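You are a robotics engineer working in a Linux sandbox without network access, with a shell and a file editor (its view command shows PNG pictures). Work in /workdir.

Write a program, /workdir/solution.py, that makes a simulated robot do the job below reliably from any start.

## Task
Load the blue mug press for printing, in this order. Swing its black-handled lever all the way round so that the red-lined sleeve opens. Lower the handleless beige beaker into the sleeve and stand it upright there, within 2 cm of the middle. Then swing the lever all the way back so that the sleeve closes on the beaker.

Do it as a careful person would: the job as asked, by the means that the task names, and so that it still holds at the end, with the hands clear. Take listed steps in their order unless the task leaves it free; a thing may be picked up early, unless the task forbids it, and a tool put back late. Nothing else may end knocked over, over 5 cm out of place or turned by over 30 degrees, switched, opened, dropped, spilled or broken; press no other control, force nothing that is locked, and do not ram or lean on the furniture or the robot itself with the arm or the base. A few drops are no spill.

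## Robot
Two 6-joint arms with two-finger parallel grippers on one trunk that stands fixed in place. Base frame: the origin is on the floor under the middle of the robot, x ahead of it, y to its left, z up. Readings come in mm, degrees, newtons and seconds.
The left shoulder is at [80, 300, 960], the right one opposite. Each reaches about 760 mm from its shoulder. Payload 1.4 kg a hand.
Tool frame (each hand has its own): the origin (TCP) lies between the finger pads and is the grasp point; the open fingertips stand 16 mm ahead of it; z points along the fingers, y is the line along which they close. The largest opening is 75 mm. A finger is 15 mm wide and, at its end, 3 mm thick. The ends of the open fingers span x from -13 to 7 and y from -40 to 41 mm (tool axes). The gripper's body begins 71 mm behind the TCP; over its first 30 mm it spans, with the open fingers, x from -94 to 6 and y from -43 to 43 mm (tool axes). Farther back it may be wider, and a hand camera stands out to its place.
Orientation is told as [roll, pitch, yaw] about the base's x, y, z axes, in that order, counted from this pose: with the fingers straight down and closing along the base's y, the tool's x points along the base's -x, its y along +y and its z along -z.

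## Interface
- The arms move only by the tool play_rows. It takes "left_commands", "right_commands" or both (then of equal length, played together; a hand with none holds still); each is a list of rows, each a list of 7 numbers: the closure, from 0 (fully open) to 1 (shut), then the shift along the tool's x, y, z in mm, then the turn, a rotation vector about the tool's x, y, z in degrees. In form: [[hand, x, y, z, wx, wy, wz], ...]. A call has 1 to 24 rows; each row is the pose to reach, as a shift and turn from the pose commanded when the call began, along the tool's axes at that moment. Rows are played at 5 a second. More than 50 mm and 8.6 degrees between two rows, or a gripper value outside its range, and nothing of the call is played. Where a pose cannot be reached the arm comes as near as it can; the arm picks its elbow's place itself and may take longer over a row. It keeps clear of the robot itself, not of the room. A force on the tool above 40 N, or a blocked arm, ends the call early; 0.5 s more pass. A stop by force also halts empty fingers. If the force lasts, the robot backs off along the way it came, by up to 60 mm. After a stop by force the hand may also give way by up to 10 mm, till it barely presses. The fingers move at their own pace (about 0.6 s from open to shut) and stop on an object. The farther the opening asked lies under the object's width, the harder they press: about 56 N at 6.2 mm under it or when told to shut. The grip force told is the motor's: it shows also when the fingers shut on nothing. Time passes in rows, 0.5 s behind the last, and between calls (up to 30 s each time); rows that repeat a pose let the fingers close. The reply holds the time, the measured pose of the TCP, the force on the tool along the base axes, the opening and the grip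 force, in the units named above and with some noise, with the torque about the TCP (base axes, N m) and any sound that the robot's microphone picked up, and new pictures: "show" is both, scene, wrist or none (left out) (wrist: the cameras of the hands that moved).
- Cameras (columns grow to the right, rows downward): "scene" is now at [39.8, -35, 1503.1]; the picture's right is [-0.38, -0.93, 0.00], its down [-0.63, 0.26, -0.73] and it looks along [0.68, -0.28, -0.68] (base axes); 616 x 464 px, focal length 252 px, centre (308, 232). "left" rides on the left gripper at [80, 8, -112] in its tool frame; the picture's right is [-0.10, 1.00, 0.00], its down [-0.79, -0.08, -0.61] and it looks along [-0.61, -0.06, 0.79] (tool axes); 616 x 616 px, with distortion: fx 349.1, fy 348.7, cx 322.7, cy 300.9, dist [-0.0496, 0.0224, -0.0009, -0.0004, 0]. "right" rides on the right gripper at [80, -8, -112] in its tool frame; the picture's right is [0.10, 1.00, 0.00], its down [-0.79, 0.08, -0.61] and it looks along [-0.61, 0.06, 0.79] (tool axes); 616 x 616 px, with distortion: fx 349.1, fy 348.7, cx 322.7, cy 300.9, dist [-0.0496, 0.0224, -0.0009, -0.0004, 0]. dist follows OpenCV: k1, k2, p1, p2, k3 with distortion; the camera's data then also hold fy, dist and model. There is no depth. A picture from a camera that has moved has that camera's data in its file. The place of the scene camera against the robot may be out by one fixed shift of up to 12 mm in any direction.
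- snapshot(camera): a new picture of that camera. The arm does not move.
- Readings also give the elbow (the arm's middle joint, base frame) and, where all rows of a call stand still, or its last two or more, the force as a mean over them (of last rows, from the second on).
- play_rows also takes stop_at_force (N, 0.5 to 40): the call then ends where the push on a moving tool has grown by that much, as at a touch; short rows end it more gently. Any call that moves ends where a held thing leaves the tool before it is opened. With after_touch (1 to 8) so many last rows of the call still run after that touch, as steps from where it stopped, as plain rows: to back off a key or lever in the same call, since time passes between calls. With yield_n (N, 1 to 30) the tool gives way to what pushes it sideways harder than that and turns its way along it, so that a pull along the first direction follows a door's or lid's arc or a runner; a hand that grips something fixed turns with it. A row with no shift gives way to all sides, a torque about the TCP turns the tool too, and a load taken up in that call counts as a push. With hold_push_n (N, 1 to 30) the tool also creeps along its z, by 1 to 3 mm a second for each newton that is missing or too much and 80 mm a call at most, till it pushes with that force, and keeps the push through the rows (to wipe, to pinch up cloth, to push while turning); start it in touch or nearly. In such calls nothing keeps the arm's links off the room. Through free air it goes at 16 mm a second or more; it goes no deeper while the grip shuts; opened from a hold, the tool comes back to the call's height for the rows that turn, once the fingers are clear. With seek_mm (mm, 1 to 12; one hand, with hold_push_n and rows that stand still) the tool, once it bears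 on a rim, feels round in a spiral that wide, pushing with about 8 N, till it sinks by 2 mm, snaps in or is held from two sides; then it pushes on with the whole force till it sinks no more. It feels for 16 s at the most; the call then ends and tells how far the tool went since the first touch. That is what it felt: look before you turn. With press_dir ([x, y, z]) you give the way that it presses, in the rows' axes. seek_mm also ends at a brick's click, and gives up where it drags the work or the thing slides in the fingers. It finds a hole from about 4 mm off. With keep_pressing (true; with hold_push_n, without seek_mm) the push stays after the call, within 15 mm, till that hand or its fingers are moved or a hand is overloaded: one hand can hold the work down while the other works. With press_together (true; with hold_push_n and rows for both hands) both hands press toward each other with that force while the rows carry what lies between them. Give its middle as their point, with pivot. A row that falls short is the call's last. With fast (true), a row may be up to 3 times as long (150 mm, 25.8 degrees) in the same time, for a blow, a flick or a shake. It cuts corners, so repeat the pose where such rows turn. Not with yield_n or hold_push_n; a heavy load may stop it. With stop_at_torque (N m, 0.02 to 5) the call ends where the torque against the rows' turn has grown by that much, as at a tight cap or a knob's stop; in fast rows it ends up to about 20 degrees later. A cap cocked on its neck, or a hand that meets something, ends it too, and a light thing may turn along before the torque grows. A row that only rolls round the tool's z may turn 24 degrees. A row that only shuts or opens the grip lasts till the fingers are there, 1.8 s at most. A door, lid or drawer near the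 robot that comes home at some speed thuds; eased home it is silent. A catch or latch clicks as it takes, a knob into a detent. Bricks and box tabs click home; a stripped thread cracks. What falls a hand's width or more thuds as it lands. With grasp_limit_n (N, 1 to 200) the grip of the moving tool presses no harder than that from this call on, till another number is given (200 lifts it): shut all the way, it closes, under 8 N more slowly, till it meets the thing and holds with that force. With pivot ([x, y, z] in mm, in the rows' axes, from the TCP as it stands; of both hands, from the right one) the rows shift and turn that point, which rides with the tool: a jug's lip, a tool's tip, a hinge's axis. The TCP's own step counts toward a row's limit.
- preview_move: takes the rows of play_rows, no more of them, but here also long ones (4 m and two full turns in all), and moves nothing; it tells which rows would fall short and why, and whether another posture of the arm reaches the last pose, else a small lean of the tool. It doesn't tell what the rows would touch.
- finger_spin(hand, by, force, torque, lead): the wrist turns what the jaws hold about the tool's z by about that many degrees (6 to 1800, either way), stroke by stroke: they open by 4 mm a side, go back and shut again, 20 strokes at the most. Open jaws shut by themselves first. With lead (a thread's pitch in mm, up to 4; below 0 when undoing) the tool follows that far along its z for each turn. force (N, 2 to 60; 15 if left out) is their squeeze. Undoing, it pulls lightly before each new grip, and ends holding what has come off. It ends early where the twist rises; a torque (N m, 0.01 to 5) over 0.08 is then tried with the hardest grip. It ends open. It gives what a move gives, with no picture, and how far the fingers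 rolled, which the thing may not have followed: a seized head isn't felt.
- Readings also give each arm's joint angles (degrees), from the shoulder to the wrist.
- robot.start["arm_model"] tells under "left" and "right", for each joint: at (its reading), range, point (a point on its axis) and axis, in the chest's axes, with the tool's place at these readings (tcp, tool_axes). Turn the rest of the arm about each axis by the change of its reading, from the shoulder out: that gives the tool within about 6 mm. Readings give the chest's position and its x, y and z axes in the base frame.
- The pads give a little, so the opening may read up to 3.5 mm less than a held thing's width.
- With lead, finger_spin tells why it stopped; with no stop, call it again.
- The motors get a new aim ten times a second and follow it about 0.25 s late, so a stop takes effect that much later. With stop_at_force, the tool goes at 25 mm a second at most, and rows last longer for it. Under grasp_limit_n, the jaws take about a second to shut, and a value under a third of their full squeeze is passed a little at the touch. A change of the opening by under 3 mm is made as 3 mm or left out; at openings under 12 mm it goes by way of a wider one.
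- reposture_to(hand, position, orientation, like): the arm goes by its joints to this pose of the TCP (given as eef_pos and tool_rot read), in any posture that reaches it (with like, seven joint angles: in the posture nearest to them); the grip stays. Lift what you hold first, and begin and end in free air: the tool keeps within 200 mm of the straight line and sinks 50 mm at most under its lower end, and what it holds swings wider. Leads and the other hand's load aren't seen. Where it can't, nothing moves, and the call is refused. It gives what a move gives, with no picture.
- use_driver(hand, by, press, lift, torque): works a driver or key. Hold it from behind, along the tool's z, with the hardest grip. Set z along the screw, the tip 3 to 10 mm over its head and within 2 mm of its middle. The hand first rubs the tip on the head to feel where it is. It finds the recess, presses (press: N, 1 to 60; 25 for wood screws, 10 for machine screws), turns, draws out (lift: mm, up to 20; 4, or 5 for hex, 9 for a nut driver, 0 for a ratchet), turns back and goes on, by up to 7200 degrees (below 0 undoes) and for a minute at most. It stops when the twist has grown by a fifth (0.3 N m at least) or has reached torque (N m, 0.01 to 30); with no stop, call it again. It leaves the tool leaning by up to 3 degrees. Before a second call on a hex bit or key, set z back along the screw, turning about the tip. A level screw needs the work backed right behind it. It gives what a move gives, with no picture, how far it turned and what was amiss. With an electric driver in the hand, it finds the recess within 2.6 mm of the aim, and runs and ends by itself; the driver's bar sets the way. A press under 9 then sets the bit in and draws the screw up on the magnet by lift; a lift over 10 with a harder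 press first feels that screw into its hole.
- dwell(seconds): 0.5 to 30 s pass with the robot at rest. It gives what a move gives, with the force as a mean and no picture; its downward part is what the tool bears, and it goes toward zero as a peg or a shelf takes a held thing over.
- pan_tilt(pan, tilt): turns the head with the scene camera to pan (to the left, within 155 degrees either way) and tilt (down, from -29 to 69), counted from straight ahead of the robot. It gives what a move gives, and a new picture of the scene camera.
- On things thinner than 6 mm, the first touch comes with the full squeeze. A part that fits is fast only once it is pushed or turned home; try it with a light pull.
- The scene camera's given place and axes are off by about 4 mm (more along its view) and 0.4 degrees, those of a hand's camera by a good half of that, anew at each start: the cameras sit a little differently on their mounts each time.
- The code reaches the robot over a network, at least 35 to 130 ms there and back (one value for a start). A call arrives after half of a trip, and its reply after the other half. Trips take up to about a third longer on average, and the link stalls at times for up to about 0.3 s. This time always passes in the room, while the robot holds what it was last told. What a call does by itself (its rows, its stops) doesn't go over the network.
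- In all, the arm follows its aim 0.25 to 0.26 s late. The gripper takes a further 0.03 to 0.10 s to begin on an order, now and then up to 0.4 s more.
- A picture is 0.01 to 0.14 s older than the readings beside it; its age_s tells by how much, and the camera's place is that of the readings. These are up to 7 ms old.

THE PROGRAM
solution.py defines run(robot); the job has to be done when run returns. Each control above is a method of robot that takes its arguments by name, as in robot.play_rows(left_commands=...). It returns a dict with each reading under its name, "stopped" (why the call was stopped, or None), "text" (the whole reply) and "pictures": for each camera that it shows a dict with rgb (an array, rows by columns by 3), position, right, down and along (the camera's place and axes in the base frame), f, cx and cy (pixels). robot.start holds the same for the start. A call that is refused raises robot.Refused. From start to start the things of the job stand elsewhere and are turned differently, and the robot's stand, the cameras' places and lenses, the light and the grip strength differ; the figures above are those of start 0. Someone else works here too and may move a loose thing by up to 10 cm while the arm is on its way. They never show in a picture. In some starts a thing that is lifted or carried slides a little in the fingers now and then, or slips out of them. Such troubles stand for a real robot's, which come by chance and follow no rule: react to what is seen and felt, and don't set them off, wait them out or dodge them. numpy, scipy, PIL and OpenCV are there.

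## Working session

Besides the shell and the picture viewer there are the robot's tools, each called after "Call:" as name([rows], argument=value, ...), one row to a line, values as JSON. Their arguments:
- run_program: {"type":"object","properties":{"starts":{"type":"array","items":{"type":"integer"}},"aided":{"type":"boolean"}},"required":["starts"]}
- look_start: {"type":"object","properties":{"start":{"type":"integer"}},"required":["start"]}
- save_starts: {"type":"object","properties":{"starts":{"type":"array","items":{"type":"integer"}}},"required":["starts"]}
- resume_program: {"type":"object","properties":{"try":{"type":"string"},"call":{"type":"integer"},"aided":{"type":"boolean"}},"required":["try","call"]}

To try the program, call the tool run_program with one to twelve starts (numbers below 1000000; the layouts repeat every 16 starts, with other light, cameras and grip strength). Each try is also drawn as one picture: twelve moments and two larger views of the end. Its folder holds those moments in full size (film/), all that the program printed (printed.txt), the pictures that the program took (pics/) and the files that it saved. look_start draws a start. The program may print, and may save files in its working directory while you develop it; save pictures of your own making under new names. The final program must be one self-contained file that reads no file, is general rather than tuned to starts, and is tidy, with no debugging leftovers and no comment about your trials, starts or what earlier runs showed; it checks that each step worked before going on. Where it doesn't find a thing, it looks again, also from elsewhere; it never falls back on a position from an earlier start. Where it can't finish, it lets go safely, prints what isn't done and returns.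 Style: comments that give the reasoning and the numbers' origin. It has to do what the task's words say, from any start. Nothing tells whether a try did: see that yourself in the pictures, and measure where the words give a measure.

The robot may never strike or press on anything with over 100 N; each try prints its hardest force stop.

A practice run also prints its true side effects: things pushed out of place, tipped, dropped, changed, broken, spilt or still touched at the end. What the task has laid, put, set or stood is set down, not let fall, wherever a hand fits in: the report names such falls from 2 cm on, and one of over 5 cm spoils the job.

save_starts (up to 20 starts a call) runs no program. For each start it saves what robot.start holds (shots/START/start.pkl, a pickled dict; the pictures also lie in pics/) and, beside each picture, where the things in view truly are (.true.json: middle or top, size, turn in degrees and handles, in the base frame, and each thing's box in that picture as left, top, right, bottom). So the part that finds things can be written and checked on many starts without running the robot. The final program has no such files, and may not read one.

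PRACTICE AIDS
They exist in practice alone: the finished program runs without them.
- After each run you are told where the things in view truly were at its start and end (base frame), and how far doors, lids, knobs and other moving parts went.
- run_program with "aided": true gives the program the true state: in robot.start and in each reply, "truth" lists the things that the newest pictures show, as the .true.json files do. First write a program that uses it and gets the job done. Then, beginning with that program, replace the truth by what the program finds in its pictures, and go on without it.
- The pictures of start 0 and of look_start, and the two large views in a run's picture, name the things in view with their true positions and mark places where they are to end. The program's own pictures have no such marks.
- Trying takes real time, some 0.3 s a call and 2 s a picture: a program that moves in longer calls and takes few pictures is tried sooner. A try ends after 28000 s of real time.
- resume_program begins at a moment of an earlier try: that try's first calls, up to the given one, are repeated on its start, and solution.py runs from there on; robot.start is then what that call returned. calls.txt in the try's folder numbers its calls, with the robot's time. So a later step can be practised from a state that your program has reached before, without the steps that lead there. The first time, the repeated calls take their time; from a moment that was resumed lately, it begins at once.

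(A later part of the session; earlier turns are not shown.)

Call:
run_program(starts=[200,202,204,206,209,207,210,203], aided=true)

```text
start 200: the program ran to its end; ended at 179 s after 93 calls; force stops 0; side effects: none; picture: runs/021_start200/film.png
truly, at the start (base frame, mm): mug press clamp middle [528.0, -42.0, 974.0], turned to 58.0 degrees (shut 0.0, open 58.0); bisque beaker middle [511.0, -326.0, 933.0], turned 55.0 degrees; mug press cradle top [598.0, -50.0, 904.0], turned -90.0 degrees; hardboard place mat middle [513.0, 230.0, 886.0], turned -87.0 degrees; hardboard place mat middle [513.0, 230.0, 882.0], turned -90.0 degrees; heat press heat dial middle [599.0, 415.0, 922.0], turned to 0.0 degrees (shut 0.0, open 180.0); screen bench fourth unit top drawer middle [617.0, 357.0, 741.0], slid to 0.0 (shut 0.0, open 380.0); transfer card middle [678.0, 230.0, 883.0], turned -93.0 degrees; transfer card middle [678.0, 230.0, 881.0], turned -90.0 degrees; heat press power switch middle [631.0, 430.0, 1015.0], turned to -24.0 degrees (shut -24.0, open 24.0); mug with transfer middle [668.0, -297.0, 927.0], turned -90.0 degrees; screen bench fourth unit second drawer middle [617.0, 357.0, 595.0], slid to 0.0 (shut 0.0, open 380.0); mug press jaw middle [573.0, -46.0, 949.0], turned to -0.0 degrees (shut 0.0, open 14.0); heat press middle [698.0, 575.0, 947.0], turned -90.0 degrees; mug press middle [633.0, -50.0, 960.0], turned -90.0 degrees
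truly, at the end (base frame, mm): mug press clamp middle [528.0, -42.0, 974.0], turned to 57.9 degrees (shut 0.0, open 58.0); bisque beaker middle [605.0, -46.0, 959.0], turned 69.0 degrees; mug press cradle top [598.0, -50.0, 904.0], turned -90.0 degrees; hardboard place mat middle [513.0, 230.0, 886.0], turned -87.0 degrees; hardboard place mat middle [513.0, 230.0, 882.0], turned -90.0 degrees; heat press heat dial middle [599.0, 415.0, 922.0], turned to 0.0 degrees (shut 0.0, open 180.0); mug with transfer middle [668.0, -297.0, 927.0], turned -90.0 degrees; mug press jaw middle [570.0, -45.0, 949.0], turned to 2.9 degrees (shut 0.0, open 14.0); transfer card middle [678.0, 230.0, 883.0], turned -93.0 degrees; transfer card middle [678.0, 230.0, 881.0], turned -90.0 degrees; heat press hot plate middle [683.0, 620.0, 1117.0], slid to -0.0 (shut 0.0, open 14.0)
truly, parts that move: mug press clamp turns from 0 (shut) to 58 (open) degrees: 58 at the start, -0 to 58 on the way, 57.9 at the end; heat press heat dial turns from 0 (shut) to 180 (open) degrees: 0 at the start, 0 to 0 on the way, 0 at the end; screen bench fourth unit top drawer slides from 0 (shut) to 380 (open) mm: 0 at the start, 0 to 0 on the way, 0 at the end; heat press power switch turns from -24 (shut) to 24 (open) degrees: -24 at the start, -24 to -24 on the way, -24 at the end; screen bench fourth unit second drawer slides from 0 (shut) to 380 (open) mm: 0 at the start, 0 to 0 on the way, 0 at the end; mug press jaw turns from 0 (shut) to 14 (open) degrees: -0 at the start, -0 to 3.1 on the way, 2.9 at the end; heat press hot plate slides from 0 (shut) to 14 (open) mm: -0 at the start, -0 to -0 on the way, -0 at the end; mug press power switch turns from -24 (shut) to 24 (open) degrees: -24 at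 the start, -24 to -24 on the way, -24 at the end
Done: the beaker stands in the closed sleeve.

start 202: the program ran to its end; ended at 168 s after 89 calls; force stops 0; side effects: none; picture: runs/021_start202/film.png
truly, at the start (base frame, mm): mug press clamp middle [528.0, 8.0, 974.0], turned to 58.0 degrees (shut 0.0, open 58.0); bisque beaker middle [468.0, -271.0, 933.0], turned 32.0 degrees; mug press cradle top [598.0, 0.0, 904.0], turned -90.0 degrees; hardboard place mat middle [513.0, 280.0, 886.0], turned -87.0 degrees; hardboard place mat middle [513.0, 280.0, 882.0], turned -90.0 degrees; heat press heat dial middle [599.0, 465.0, 922.0], turned to 0.0 degrees (shut 0.0, open 180.0); transfer card middle [678.0, 280.0, 883.0], turned -93.0 degrees; transfer card middle [678.0, 280.0, 881.0], turned -90.0 degrees; screen bench fourth unit top drawer middle [617.0, 407.0, 741.0], slid to 0.0 (shut 0.0, open 380.0); mug press jaw middle [573.0, 4.0, 949.0], turned to -0.0 degrees (shut 0.0, open 14.0); mug with transfer middle [668.0, -247.0, 927.0], turned -90.0 degrees; screen bench fourth unit second drawer middle [617.0, 407.0, 595.0], slid to 0.0 (shut 0.0, open 380.0); mug press middle [633.0, 0.0, 960.0], turned -90.0 degrees; heat press middle [698.0, 625.0, 947.0], turned -90.0 degrees
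truly, at the end (base frame, mm): mug press clamp middle [528.0, 8.0, 974.0], turned to 57.9 degrees (shut 0.0, open 58.0); bisque beaker middle [605.0, 4.0, 959.0], turned 68.0 degrees; mug press cradle top [598.0, 0.0, 904.0], turned -90.0 degrees; hardboard place mat middle [513.0, 280.0, 886.0], turned -87.0 degrees; hardboard place mat middle [513.0, 280.0, 882.0], turned -90.0 degrees; heat press power switch middle [631.0, 480.0, 1015.0], turned to -24.0 degrees (shut -24.0, open 24.0); heat press heat dial middle [599.0, 465.0, 922.0], turned to 0.0 degrees (shut 0.0, open 180.0); mug with transfer middle [668.0, -247.0, 927.0], turned -90.0 degrees; transfer card middle [678.0, 280.0, 883.0], turned -93.0 degrees; transfer card middle [678.0, 280.0, 881.0], turned -90.0 degrees
truly, parts that move: mug press clamp turns from 0 (shut) to 58 (open) degrees: 58 at the start, -0 to 58 on the way, 57.9 at the end; heat press heat dial turns from 0 (shut) to 180 (open) degrees: 0 at the start, 0 to 0 on the way, 0 at the end; screen bench fourth unit top drawer slides from 0 (shut) to 380 (open) mm: 0 at the start, 0 to 0 on the way, 0 at the end; mug press jaw turns from 0 (shut) to 14 (open) degrees: -0 at the start, -0 to 3.1 on the way, 3 at the end; screen bench fourth unit second drawer slides from 0 (shut) to 380 (open) mm: 0 at the start, 0 to 0 on the way, 0 at the end; heat press power switch turns from -24 (shut) to 24 (open) degrees: -24 at the start, -24 to -24 on the way, -24 at the end; mug press power switch turns from -24 (shut) to 24 (open) degrees: -24 at the start, -24 to -24 on the way, -24 at the end
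Done: the beaker stands in the closed sleeve.

start 204: the program ran to its end; ended at 162 s after 94 calls; force stops 0; side effects: none; picture: runs/021_start204/film.png
truly, at the start (base frame, mm): mug press clamp middle [578.0, 158.0, 974.0], turned to 58.0 degrees (shut 0.0, open 58.0); bisque beaker middle [589.0, -104.0, 933.0], turned 90.0 degrees; mug press cradle top [648.0, 150.0, 904.0], turned -90.0 degrees; hardboard place mat middle [563.0, 430.0, 886.0], turned -87.0 degrees; hardboard place mat middle [563.0, 430.0, 882.0], turned -90.0 degrees; mug press jaw middle [623.0, 154.0, 949.0], turned to -0.0 degrees (shut 0.0, open 14.0); transfer card middle [728.0, 430.0, 883.0], turned -93.0 degrees; transfer card middle [728.0, 430.0, 881.0], turned -90.0 degrees; mug press middle [683.0, 150.0, 960.0], turned -90.0 degrees; mug with transfer middle [718.0, -97.0, 927.0], turned -90.0 degrees; screen bench fourth unit top drawer middle [667.0, 557.0, 741.0], slid to 0.0 (shut 0.0, open 380.0); heat press heat dial middle [649.0, 615.0, 922.0], turned to 0.0 degrees (shut 0.0, open 180.0)
truly, at the end (base frame, mm): mug press clamp middle [578.0, 158.0, 974.0], turned to 57.9 degrees (shut 0.0, open 58.0); bisque beaker middle [656.0, 151.0, 958.0], turned 112.0 degrees; hardboard place mat middle [563.0, 430.0, 886.0], turned -87.0 degrees; hardboard place mat middle [563.0, 430.0, 882.0], turned -90.0 degrees; mug press jaw middle [620.0, 154.0, 949.0], turned to 2.4 degrees (shut 0.0, open 14.0); heat press heat dial middle [649.0, 615.0, 922.0], turned to 0.0 degrees (shut 0.0, open 180.0)
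truly, parts that move: mug press clamp turns from 0 (shut) to 58 (open) degrees: 58 at the start, -0 to 58 on the way, 57.9 at the end; mug press jaw turns from 0 (shut) to 14 (open) degrees: -0 at the start, -0 to 2.6 on the way, 2.4 at the end; screen bench fourth unit top drawer slides from 0 (shut) to 380 (open) mm: 0 at the start, 0 to 0 on the way, 0 at the end; heat press heat dial turns from 0 (shut) to 180 (open) degrees: 0 at the start, 0 to 0 on the way, 0 at the end; mug press power switch turns from -24 (shut) to 24 (open) degrees: -24 at the start, -24 to -24 on the way, -24 at the end
Done: the beaker stands in the closed sleeve.

start 206: the program ran to its end; ended at 149 s after 82 calls; force stops 0; side effects: none; picture: runs/021_start206/film.png
truly, at the start (base frame, mm): mug press clamp middle [578.0, 158.0, 974.0], turned to 58.0 degrees (shut 0.0, open 58.0); bisque beaker middle [550.0, -124.0, 933.0], turned -97.0 degrees; hardboard place mat middle [563.0, 430.0, 886.0], turned -87.0 degrees; hardboard place mat middle [563.0, 430.0, 882.0], turned -90.0 degrees; mug press jaw middle [623.0, 154.0, 949.0], turned to -0.0 degrees (shut 0.0, open 14.0); transfer card middle [728.0, 430.0, 883.0], turned -93.0 degrees; transfer card middle [728.0, 430.0, 881.0], turned -90.0 degrees; mug press middle [683.0, 150.0, 960.0], turned -90.0 degrees; mug with transfer middle [718.0, -97.0, 927.0], turned -90.0 degrees; screen bench fourth unit top drawer middle [667.0, 557.0, 741.0], slid to 0.0 (shut 0.0, open 380.0)
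truly, at the end (base frame, mm): mug press clamp middle [578.0, 158.0, 974.0], turned to 57.9 degrees (shut 0.0, open 58.0); bisque beaker middle [657.0, 152.0, 959.0], turned -66.0 degrees; hardboard place mat middle [563.0, 430.0, 886.0], turned -87.0 degrees; hardboard place mat middle [563.0, 430.0, 882.0], turned -90.0 degrees; mug press jaw middle [621.0, 154.0, 949.0], turned to 2.2 degrees (shut 0.0, open 14.0)
truly, parts that move: mug press clamp turns from 0 (shut) to 58 (open) degrees: 58 at the start, -0 to 58 on the way, 57.9 at the end; mug press jaw turns from 0 (shut) to 14 (open) degrees: -0 at the start, -0 to 2.3 on the way, 2.2 at the end; screen bench fourth unit top drawer slides from 0 (shut) to 380 (open) mm: 0 at the start, 0 to 0 on the way, 0 at the end; mug press power switch turns from -24 (shut) to 24 (open) degrees: -24 at the start, -24 to -24 on the way, -24 at the end
Done: the beaker stands in the closed sleeve.

start 209: the program ran to its end; ended at 176 s after 95 calls; force stops 0; side effects: none; picture: runs/021_start209/film.png
truly, at the start (base frame, mm): mug press clamp middle [528.0, -42.0, 974.0], turned to 58.0 degrees (shut 0.0, open 58.0); bisque beaker middle [560.0, -301.0, 933.0], turned 76.0 degrees; mug press cradle top [598.0, -50.0, 904.0], turned -90.0 degrees; hardboard place mat middle [513.0, 230.0, 886.0], turned -87.0 degrees; hardboard place mat middle [513.0, 230.0, 882.0], turned -90.0 degrees; heat press heat dial middle [599.0, 415.0, 922.0], turned to 0.0 degrees (shut 0.0, open 180.0); screen bench fourth unit top drawer middle [617.0, 357.0, 741.0], slid to 0.0 (shut 0.0, open 380.0); mug with transfer middle [668.0, -297.0, 927.0], turned -90.0 degrees; transfer card middle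 [678.0, 230.0, 883.0], turned -93.0 degrees; transfer card middle [678.0, 230.0, 881.0], turned -90.0 degrees; mug press jaw middle [573.0, -46.0, 949.0], turned to -0.0 degrees (shut 0.0, open 14.0); screen bench fourth unit second drawer middle [617.0, 357.0, 595.0], slid to 0.0 (shut 0.0, open 380.0); mug press middle [633.0, -50.0, 960.0], turned -90.0 degrees; heat press middle [698.0, 575.0, 947.0], turned -90.0 degrees; screen bench fifth unit door middle [449.0, -212.0, 466.0], turned to 0.0 degrees (shut 0.0, open 95.0)
truly, at the end (base frame, mm): mug press clamp middle [528.0, -42.0, 974.0], turned to 57.9 degrees (shut 0.0, open 58.0); bisque beaker middle [605.0, -47.0, 959.0], turned 113.0 degrees; mug press cradle top [598.0, -50.0, 904.0], turned -90.0 degrees; hardboard place mat middle [513.0, 230.0, 886.0], turned -87.0 degrees; hardboard place mat middle [513.0, 230.0, 882.0], turned -90.0 degrees; heat press heat dial middle [599.0, 415.0, 922.0], turned to 0.0 degrees (shut 0.0, open 180.0); mug with transfer middle [668.0, -297.0, 927.0], turned -90.0 degrees; transfer card middle [678.0, 230.0, 883.0], turned -93.0 degrees; transfer card middle [678.0, 230.0, 881.0], turned -90.0 degrees; mug press jaw middle [571.0, -46.0, 949.0], turned to 2.2 degrees (shut 0.0, open 14.0); heat press hot plate middle [683.0, 620.0, 1117.0], slid to -0.0 (shut 0.0, open 14.0); heat press middle [698.0, 575.0, 947.0], turned -90.0 degrees
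truly, parts that move: mug press clamp turns from 0 (shut) to 58 (open) degrees: 58 at the start, -0 to 58 on the way, 57.9 at the end; heat press heat dial turns from 0 (shut) to 180 (open) degrees: 0 at the start, 0 to 0 on the way, 0 at the end; screen bench fourth unit top drawer slides from 0 (shut) to 380 (open) mm: 0 at the start, 0 to 0 on the way, 0 at the end; mug press jaw turns from 0 (shut) to 14 (open) degrees: -0 at the start, -0 to 2.3 on the way, 2.2 at the end; screen bench fourth unit second drawer slides from 0 (shut) to 380 (open) mm: 0 at the start, 0 to 0 on the way, 0 at the end; screen bench fifth unit door turns from 0 (shut) to 95 (open) degrees: 0 at the start, 0 to 0 on the way, 0 at the end; heat press hot plate slides from 0 (shut) to 14 (open) mm: -0 at the start, -0 to -0 on the way, -0 at the end; mug press power switch turns from -24 (shut) to 24 (open) degrees: -24 at the start, -24 to -24 on the way, -24 at the end
Done: the beaker stands in the closed sleeve.

start 207: the program ran to its end; ended at 168 s after 91 calls; force stops 0; side effects: none; picture: runs/021_start207/film.png
truly, at the start (base frame, mm): mug press clamp middle [528.0, -42.0, 974.0], turned to 58.0 degrees (shut 0.0, open 58.0); bisque beaker middle [454.0, -140.0, 933.0], turned -91.0 degrees; hardboard place mat middle [513.0, 230.0, 886.0], turned -87.0 degrees; hardboard place mat middle [513.0, 230.0, 882.0], turned -90.0 degrees; heat press heat dial middle [599.0, 415.0, 922.0], turned to 0.0 degrees (shut 0.0, open 180.0); mug with transfer middle [668.0, -297.0, 927.0], turned -90.0 degrees; screen bench fourth unit top drawer middle [617.0, 357.0, 741.0], slid to 0.0 (shut 0.0, open 380.0); transfer card middle [678.0, 230.0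, 883.0], turned -93.0 degrees; transfer card middle [678.0, 230.0, 881.0], turned -90.0 degrees; mug press jaw middle [573.0, -46.0, 949.0], turned to -0.0 degrees (shut 0.0, open 14.0); screen bench fourth unit second drawer middle [617.0, 357.0, 595.0], slid to 0.0 (shut 0.0, open 380.0); mug press middle [633.0, -50.0, 960.0], turned -90.0 degrees; heat press middle [698.0, 575.0, 947.0], turned -90.0 degrees; screen bench fifth unit door middle [449.0, -212.0, 466.0], turned to 0.0 degrees (shut 0.0, open 95.0)
truly, at the end (base frame, mm): mug press clamp middle [528.0, -41.0, 974.0], turned to 57.9 degrees (shut 0.0, open 58.0); bisque beaker middle [605.0, -47.0, 958.0], turned -108.0 degrees; mug press cradle top [598.0, -50.0, 904.0], turned -90.0 degrees; hardboard place mat middle [513.0, 230.0, 886.0], turned -87.0 degrees; hardboard place mat middle [513.0, 230.0, 882.0], turned -90.0 degrees; heat press heat dial middle [599.0, 415.0, 922.0], turned to 0.0 degrees (shut 0.0, open 180.0); mug with transfer middle [668.0, -297.0, 927.0], turned -90.0 degrees; mug press jaw middle [570.0, -45.0, 949.0], turned to 2.6 degrees (shut 0.0, open 14.0); heat press hot plate middle [683.0, 620.0, 1117.0], slid to -0.0 (shut 0.0, open 14.0); transfer card middle [678.0, 230.0, 883.0], turned -93.0 degrees; transfer card middle [678.0, 230.0, 881.0], turned -90.0 degrees
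truly, parts that move: mug press clamp turns from 0 (shut) to 58 (open) degrees: 58 at the start, -0 to 58 on the way, 57.9 at the end; heat press heat dial turns from 0 (shut) to 180 (open) degrees: 0 at the start, 0 to 0 on the way, 0 at the end; screen bench fourth unit top drawer slides from 0 (shut) to 380 (open) mm: 0 at the start, 0 to 0 on the way, 0 at the end; mug press jaw turns from 0 (shut) to 14 (open) degrees: -0 at the start, -0 to 2.8 on the way, 2.6 at the end; screen bench fourth unit second drawer slides from 0 (shut) to 380 (open) mm: 0 at the start, 0 to 0 on the way, 0 at the end; screen bench fifth unit door turns from 0 (shut) to 95 (open) degrees: 0 at the start, 0 to 0 on the way, 0 at the end; heat press hot plate slides from 0 (shut) to 14 (open) mm: -0 at the start, -0 to -0 on the way, -0 at the end; mug press power switch turns from -24 (shut) to 24 (open) degrees: -24 at the start, -24 to -24 on the way, -24 at the end
Done: the beaker stands in the closed sleeve.

start 210: the program ran to its end; ended at 174 s after 88 calls; force stops 0; side effects: none; picture: runs/021_start210/film.png
truly, at the start (base frame, mm): mug press clamp middle [528.0, 58.0, 974.0], turned to 58.0 degrees (shut 0.0, open 58.0); bisque beaker middle [462.0, -243.0, 933.0], turned 117.0 degrees; mug press cradle top [598.0, 50.0, 904.0], turned -90.0 degrees; hardboard place mat middle [513.0, 330.0, 886.0], turned -87.0 degrees; hardboard place mat middle [513.0, 330.0, 882.0], turned -90.0 degrees; transfer card middle [678.0, 330.0, 883.0], turned -93.0 degrees; transfer card middle [678.0, 330.0, 881.0], turned -90.0 degrees; screen bench fourth unit top drawer middle [617.0, 457.0, 741.0], slid to 0.0 (shut 0.0, open 380.0); mug press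 jaw middle [573.0, 54.0, 949.0], turned to -0.0 degrees (shut 0.0, open 14.0); heat press power switch middle [631.0, 530.0, 1015.0], turned to -24.0 degrees (shut -24.0, open 24.0); mug with transfer middle [668.0, -197.0, 927.0], turned -90.0 degrees; mug press middle [633.0, 50.0, 960.0], turned -90.0 degrees; screen bench fourth unit second drawer middle [617.0, 457.0, 595.0], slid to 0.0 (shut 0.0, open 380.0)
truly, at the end (base frame, mm): mug press clamp middle [528.0, 58.0, 974.0], turned to 57.9 degrees (shut 0.0, open 58.0); bisque beaker middle [604.0, 54.0, 959.0], turned 130.0 degrees; hardboard place mat middle [513.0, 330.0, 886.0], turned -87.0 degrees; hardboard place mat middle [513.0, 330.0, 882.0], turned -90.0 degrees; heat press heat dial middle [599.0, 515.0, 922.0], turned to 0.0 degrees (shut 0.0, open 180.0); heat press power switch middle [631.0, 530.0, 1015.0], turned to -24.0 degrees (shut -24.0, open 24.0); transfer card middle [678.0, 330.0, 883.0], turned -93.0 degrees; transfer card middle [678.0, 330.0, 881.0], turned -90.0 degrees; mug press jaw middle [570.0, 55.0, 949.0], turned to 2.8 degrees (shut 0.0, open 14.0); mug with transfer middle [668.0, -197.0, 927.0], turned -90.0 degrees
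truly, parts that move: mug press clamp turns from 0 (shut) to 58 (open) degrees: 58 at the start, 0 to 58 on the way, 57.9 at the end; screen bench fourth unit top drawer slides from 0 (shut) to 380 (open) mm: 0 at the start, 0 to 0 on the way, 0 at the end; mug press jaw turns from 0 (shut) to 14 (open) degrees: -0 at the start, -0 to 3 on the way, 2.8 at the end; heat press power switch turns from -24 (shut) to 24 (open) degrees: -24 at the start, -24 to -24 on the way, -24 at the end; screen bench fourth unit second drawer slides from 0 (shut) to 380 (open) mm: 0 at the start, 0 to 0 on the way, 0 at the end; heat press heat dial turns from 0 (shut) to 180 (open) degrees: 0 at the start, 0 to 0 on the way, 0 at the end; mug press power switch turns from -24 (shut) to 24 (open) degrees: -24 at the start, -24 to -24 on the way, -24 at the end
Done: the beaker stands in the closed sleeve.

start 203: the program ran to its end; ended at 156 s after 84 calls; force stops 0; side effects: none; picture: runs/021_start203/film.png
truly, at the start (base frame, mm): mug press clamp middle [578.0, 158.0, 974.0], turned to 58.0 degrees (shut 0.0, open 58.0); bisque beaker middle [607.0, -72.0, 933.0], turned 170.0 degrees; hardboard place mat middle [563.0, 430.0, 886.0], turned -87.0 degrees; hardboard place mat middle [563.0, 430.0, 882.0], turned -90.0 degrees; mug press jaw middle [623.0, 154.0, 949.0], turned to -0.0 degrees (shut 0.0, open 14.0); transfer card middle [728.0, 430.0, 883.0], turned -93.0 degrees; transfer card middle [728.0, 430.0, 881.0], turned -90.0 degrees; mug press middle [683.0, 150.0, 960.0], turned -90.0 degrees; mug with transfer middle [718.0, -97.0, 927.0], turned -90.0 degrees; screen bench fourth unit top drawer middle [667.0, 557.0, 741.0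], slid to 0.0 (shut 0.0, open 380.0)
truly, at the end (base frame, mm): mug press clamp middle [578.0, 158.0, 974.0], turned to 57.9 degrees (shut 0.0, open 58.0); bisque beaker middle [657.0, 152.0, 959.0], turned -126.0 degrees; hardboard place mat middle [563.0, 430.0, 886.0], turned -87.0 degrees; hardboard place mat middle [563.0, 430.0, 882.0], turned -90.0 degrees; mug press jaw middle [621.0, 154.0, 949.0], turned to 2.2 degrees (shut 0.0, open 14.0)
truly, parts that move: mug press clamp turns from 0 (shut) to 58 (open) degrees: 58 at the start, -0 to 58 on the way, 57.9 at the end; mug press jaw turns from 0 (shut) to 14 (open) degrees: -0 at the start, -0 to 2.3 on the way, 2.2 at the end; screen bench fourth unit top drawer slides from 0 (shut) to 380 (open) mm: 0 at the start, 0 to 0 on the way, 0 at the end; mug press power switch turns from -24 (shut) to 24 (open) degrees: -24 at the start, -24 to -24 on the way, -24 at the end; heat press heat dial turns from 0 (shut) to 180 (open) degrees: 0 at the start, 0 to 0 on the way, 0 at the end
Done: the beaker stands in the closed sleeve.
```

```bash
cd /workdir; for d in runs/021_*; do echo == $d; grep "PLAN\|  beaker [0-9]\|hold \|width\|heights" $d/log.txt | awk '/width/{w=w" "$2; f=1; next} /PLAN/{print; next} /hold/{print "    " last " " $0; next} /heights/{print; next} {last=$0} END{print "widths" w}' | sed 's/x \[[^]]*\]//' | cut -c1-150; done; grep -c "stopped\|blocked" runs/021_*/log.txt
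```

```text
== runs/021_start200
PLAN right [ 1.  0. 24.] 50
PLAN right [ 1.  0. 24.] 50
       beaker 128 138 foot [ -36.5 -275.9   29.3] lean 3.2     hold [ 1.5  0.1 -0.5 -2.7  1.6  0.2]
       beaker 128 138 foot [-100.2 -167.2   13.9] lean 1.4     hold [ 1.6 -0.  -0.6 -2.7  1.5  0.1]
       beaker 128 138 foot [-22.  -11.1  56.3] lean 1.4     hold [ 1.4  0.4 -0.6 -2.1  1.9  0.2]
       beaker 124 138 foot [ 0.4  1.6 37.6] lean 0.5     hold [ 1.5  0.5 -0.5 -2.2  1.7  0.4]
   heights [37.6 37.1 34.3 27.  26.7 26.4 26.3]
       beaker 98 138 foot [ 5.7  4.6 26.4] lean 1.3     hold [ 1.3  0.5 -0.4 -2.3  1.7  0.4]
widths 2.9 3.1
== runs/021_start202
PLAN right [ 1.  0. 24.] 56
PLAN right [ 1.  0. 24.] 56
       beaker 123 133 foot [-106.7 -340.5   26.2] lean 3.0     hold [ 1.6  0.6 -0.2  1.   0.2 -0.1]
       beaker 116 133 foot [-104.8 -169.6   23.1] lean 1.9     hold [ 1.6  0.7  0.   1.3  0.3 -0.2]
       beaker 123 133 foot [-22.3 -20.7  48.5] lean 0.7     hold [ 1.7  0.5 -0.2  1.1  0.2 -0.1]
       beaker 117 133 foot [-2.6  0.4 35.5] lean 0.2     hold [ 1.7  0.6 -0.3  1.   0.3 -0.1]
   heights [35.5 32.5 31.5 30.9 27.9 27.4 27.4 27.9]
       beaker 101 133 foot [ 4.2  5.7 28.2] lean 2.0     hold [ 1.5  0.8 -0.1  1.4  0.3 -0.2]
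widths 2.8 3.1
== runs/021_start203
PLAN left [ 1.  0. 24.] 62
       beaker 103 125 foot [ -56.3 -214.2   18.8] lean 2.8     hold [ 1.7  1.6  0.1  2.  -0.3 -1.3]
       beaker 99 126 foot [-105.1 -164.9   13.8] lean 1.3     hold [ 1.5  2.  -0.   2.4  0.  -1.4]
       beaker 105 125 foot [-24.6 -13.9  61.7] lean 1.7     hold [ 1.9  1.7 -0.3  1.7 -0.3 -1.3]
       beaker 87 105 foot [-3.2  0.9 36.4] lean 0.5     hold [ 2.   1.8 -0.3  1.7 -0.3 -1.4]
   heights [36.4 35.6 35.9 29.9 28.5 26.8 26.1 25.6 25.2]
       beaker 75 112 foot [ 5.6 -1.1 25.7] lean 1.3     hold [ 1.9  2.2 -0.2  1.7 -0.4 -1.7]
widths 2.6 3.3
== runs/021_start204
PLAN left [ 1.  0. 24.] 60
       beaker 110 127 foot [ -79.6 -248.6   23.4] lean 3.5     hold [ 1.9  0.6  0.2  2.6  1.6 -1.5]
       beaker 97 127 foot [-102.  -160.8   13.5] lean 1.3     hold [ 1.9  1.1  0.3  2.9  1.6 -1.7]
       beaker 109 127 foot [-24.6 -17.3  61.1] lean 1.7     hold [ 2.   0.9  0.   2.6  1.6 -1.6]
       beaker 96 108 foot [-0.8  1.3 37.8] lean 0.6     hold [ 2.   1.   0.   2.7  1.6 -1.7]
   heights [37.8 35.3 37.1 30.7 26.1 26.  25.5 25.5]
       beaker 84 107 foot [ 5.6 -0.  25.8] lean 1.0     hold [ 2.   1.2  0.2  2.7  1.6 -1.8]
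widths 8.1 2.8 3.1
== runs/021_start206
PLAN left [ 1.  0. 24.] 60
       beaker 106 124 foot [-116.1 -282.6   23.1] lean 2.9     hold [ 1.8 -0.1  0.1 -0.4  3.   1.5]
       beaker 103 123 foot [-106.  -163.8   10.2] lean 2.0     hold [ 1.9 -0.3  0.1 -0.5  3.   1.6]
       beaker 110 123 foot [-23.8 -15.6  62.4] lean 2.0     hold [ 2.1 -0.3 -0.3 -0.6  3.   1.6]
       beaker 91 100 foot [-2.1  1.1 34. ] lean 0.6     hold [ 2.3 -0.3 -0.1 -0.5  3.   1.5]
   heights [34.  35.1 36.5 30.9 29.7 26.1 26.  25.5 25.3]
       beaker 84 91 foot [ 4.7 -0.4 25.6] lean 0.7     hold [ 2.3 -0.2 -0.1 -0.5  2.9  1.5]
widths 2.6 2.9
== runs/021_start207
PLAN right [ 1.  0. 24.] 50
       beaker 121 131 foot [-155.5 -111.5   16.1] lean 3.6     hold [ 1.   0.7 -0.7  2.3  3.7  0.9]
       beaker 118 131 foot [-21.8  -4.6  61.5] lean 1.5     hold [ 1.1  0.8 -0.8  2.3  3.8  1.1]
       beaker 106 131 foot [-1.2  4.7 35.6] lean 0.4     hold [ 1.1  1.  -0.5  2.6  3.8  1. ]
   heights [35.6 36.8 29.7 28.7 27.  26.9 26.6 26.2]
       beaker 108 132 foot [ 6.4  3.4 26.2] lean 1.7     hold [ 0.8  1.4 -0.5  2.7  3.9  1.2]
widths 8.3 2.9 4.0
== runs/021_start209
PLAN right [ 1.  0. 24.] 50
       beaker 119 140 foot [ -56.2 -240.3   15.2] lean 3.1     hold [ 1.5  1.8 -0.4  5.6  0.1 -0.3]
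       beaker 122 140 foot [-100.3 -168.8   28. ] lean 1.0     hold [ 1.7  1.6 -0.6  5.4  0.  -0.5]
       beaker 125 142 foot [-21.2 -13.   51.2] lean 3.3     hold [ 2.   4.3 -0.7  5.1 -0.1  0.7]
       beaker 121 141 foot [ 1.2  2.8 38.2] lean 0.5     hold [ 2.   4.4 -0.6  5.3 -0.   0.7]
   heights [38.2 37.  33.5 27.6 27.  26.9 26.2]
       beaker 107 143 foot [ 4.8  2.6 26.2] lean 1.1     hold [ 1.9  4.7 -0.6  5.4 -0.   0.8]
widths 8.2 10.5 11.3
== runs/021_start210
PLAN right [ 1.  0. 24.] 60
PLAN right [ 1.  0. 24.] 58
       beaker 115 130 foot [ -69.3 -295.3   11.1] lean 3.1     hold [ 1.7  1.8 -0.5  2.7  3.4  1.2]
       beaker 110 131 foot [ -95.2 -165.    27.8] lean 1.2     hold [ 1.6  1.9 -0.5  2.9  3.5  1.1]
       beaker 104 131 foot [-20.3  -8.4  55.9] lean 1.3     hold [ 1.6  2.1 -0.7  3.   3.6  1. ]
       beaker 106 131 foot [-0.4  5.7 39.5] lean 0.1     hold [ 1.7  2.1 -0.7  2.9  3.5  1. ]
   heights [39.5 28.3 28.1 27.6 27.2]
       beaker 100 132 foot [ 2.3  6.5 27.5] lean 0.5     hold [ 1.5  2.3 -0.8  3.1  3.6  0.9]
widths 2.9 3.2
runs/021_start200/log.txt:0
runs/021_start202/log.txt:0
runs/021_start203/log.txt:0
runs/021_start204/log.txt:0
runs/021_start206/log.txt:0
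runs/021_start207/log.txt:0
runs/021_start209/log.txt:0
runs/021_start210/log.txt:0
```

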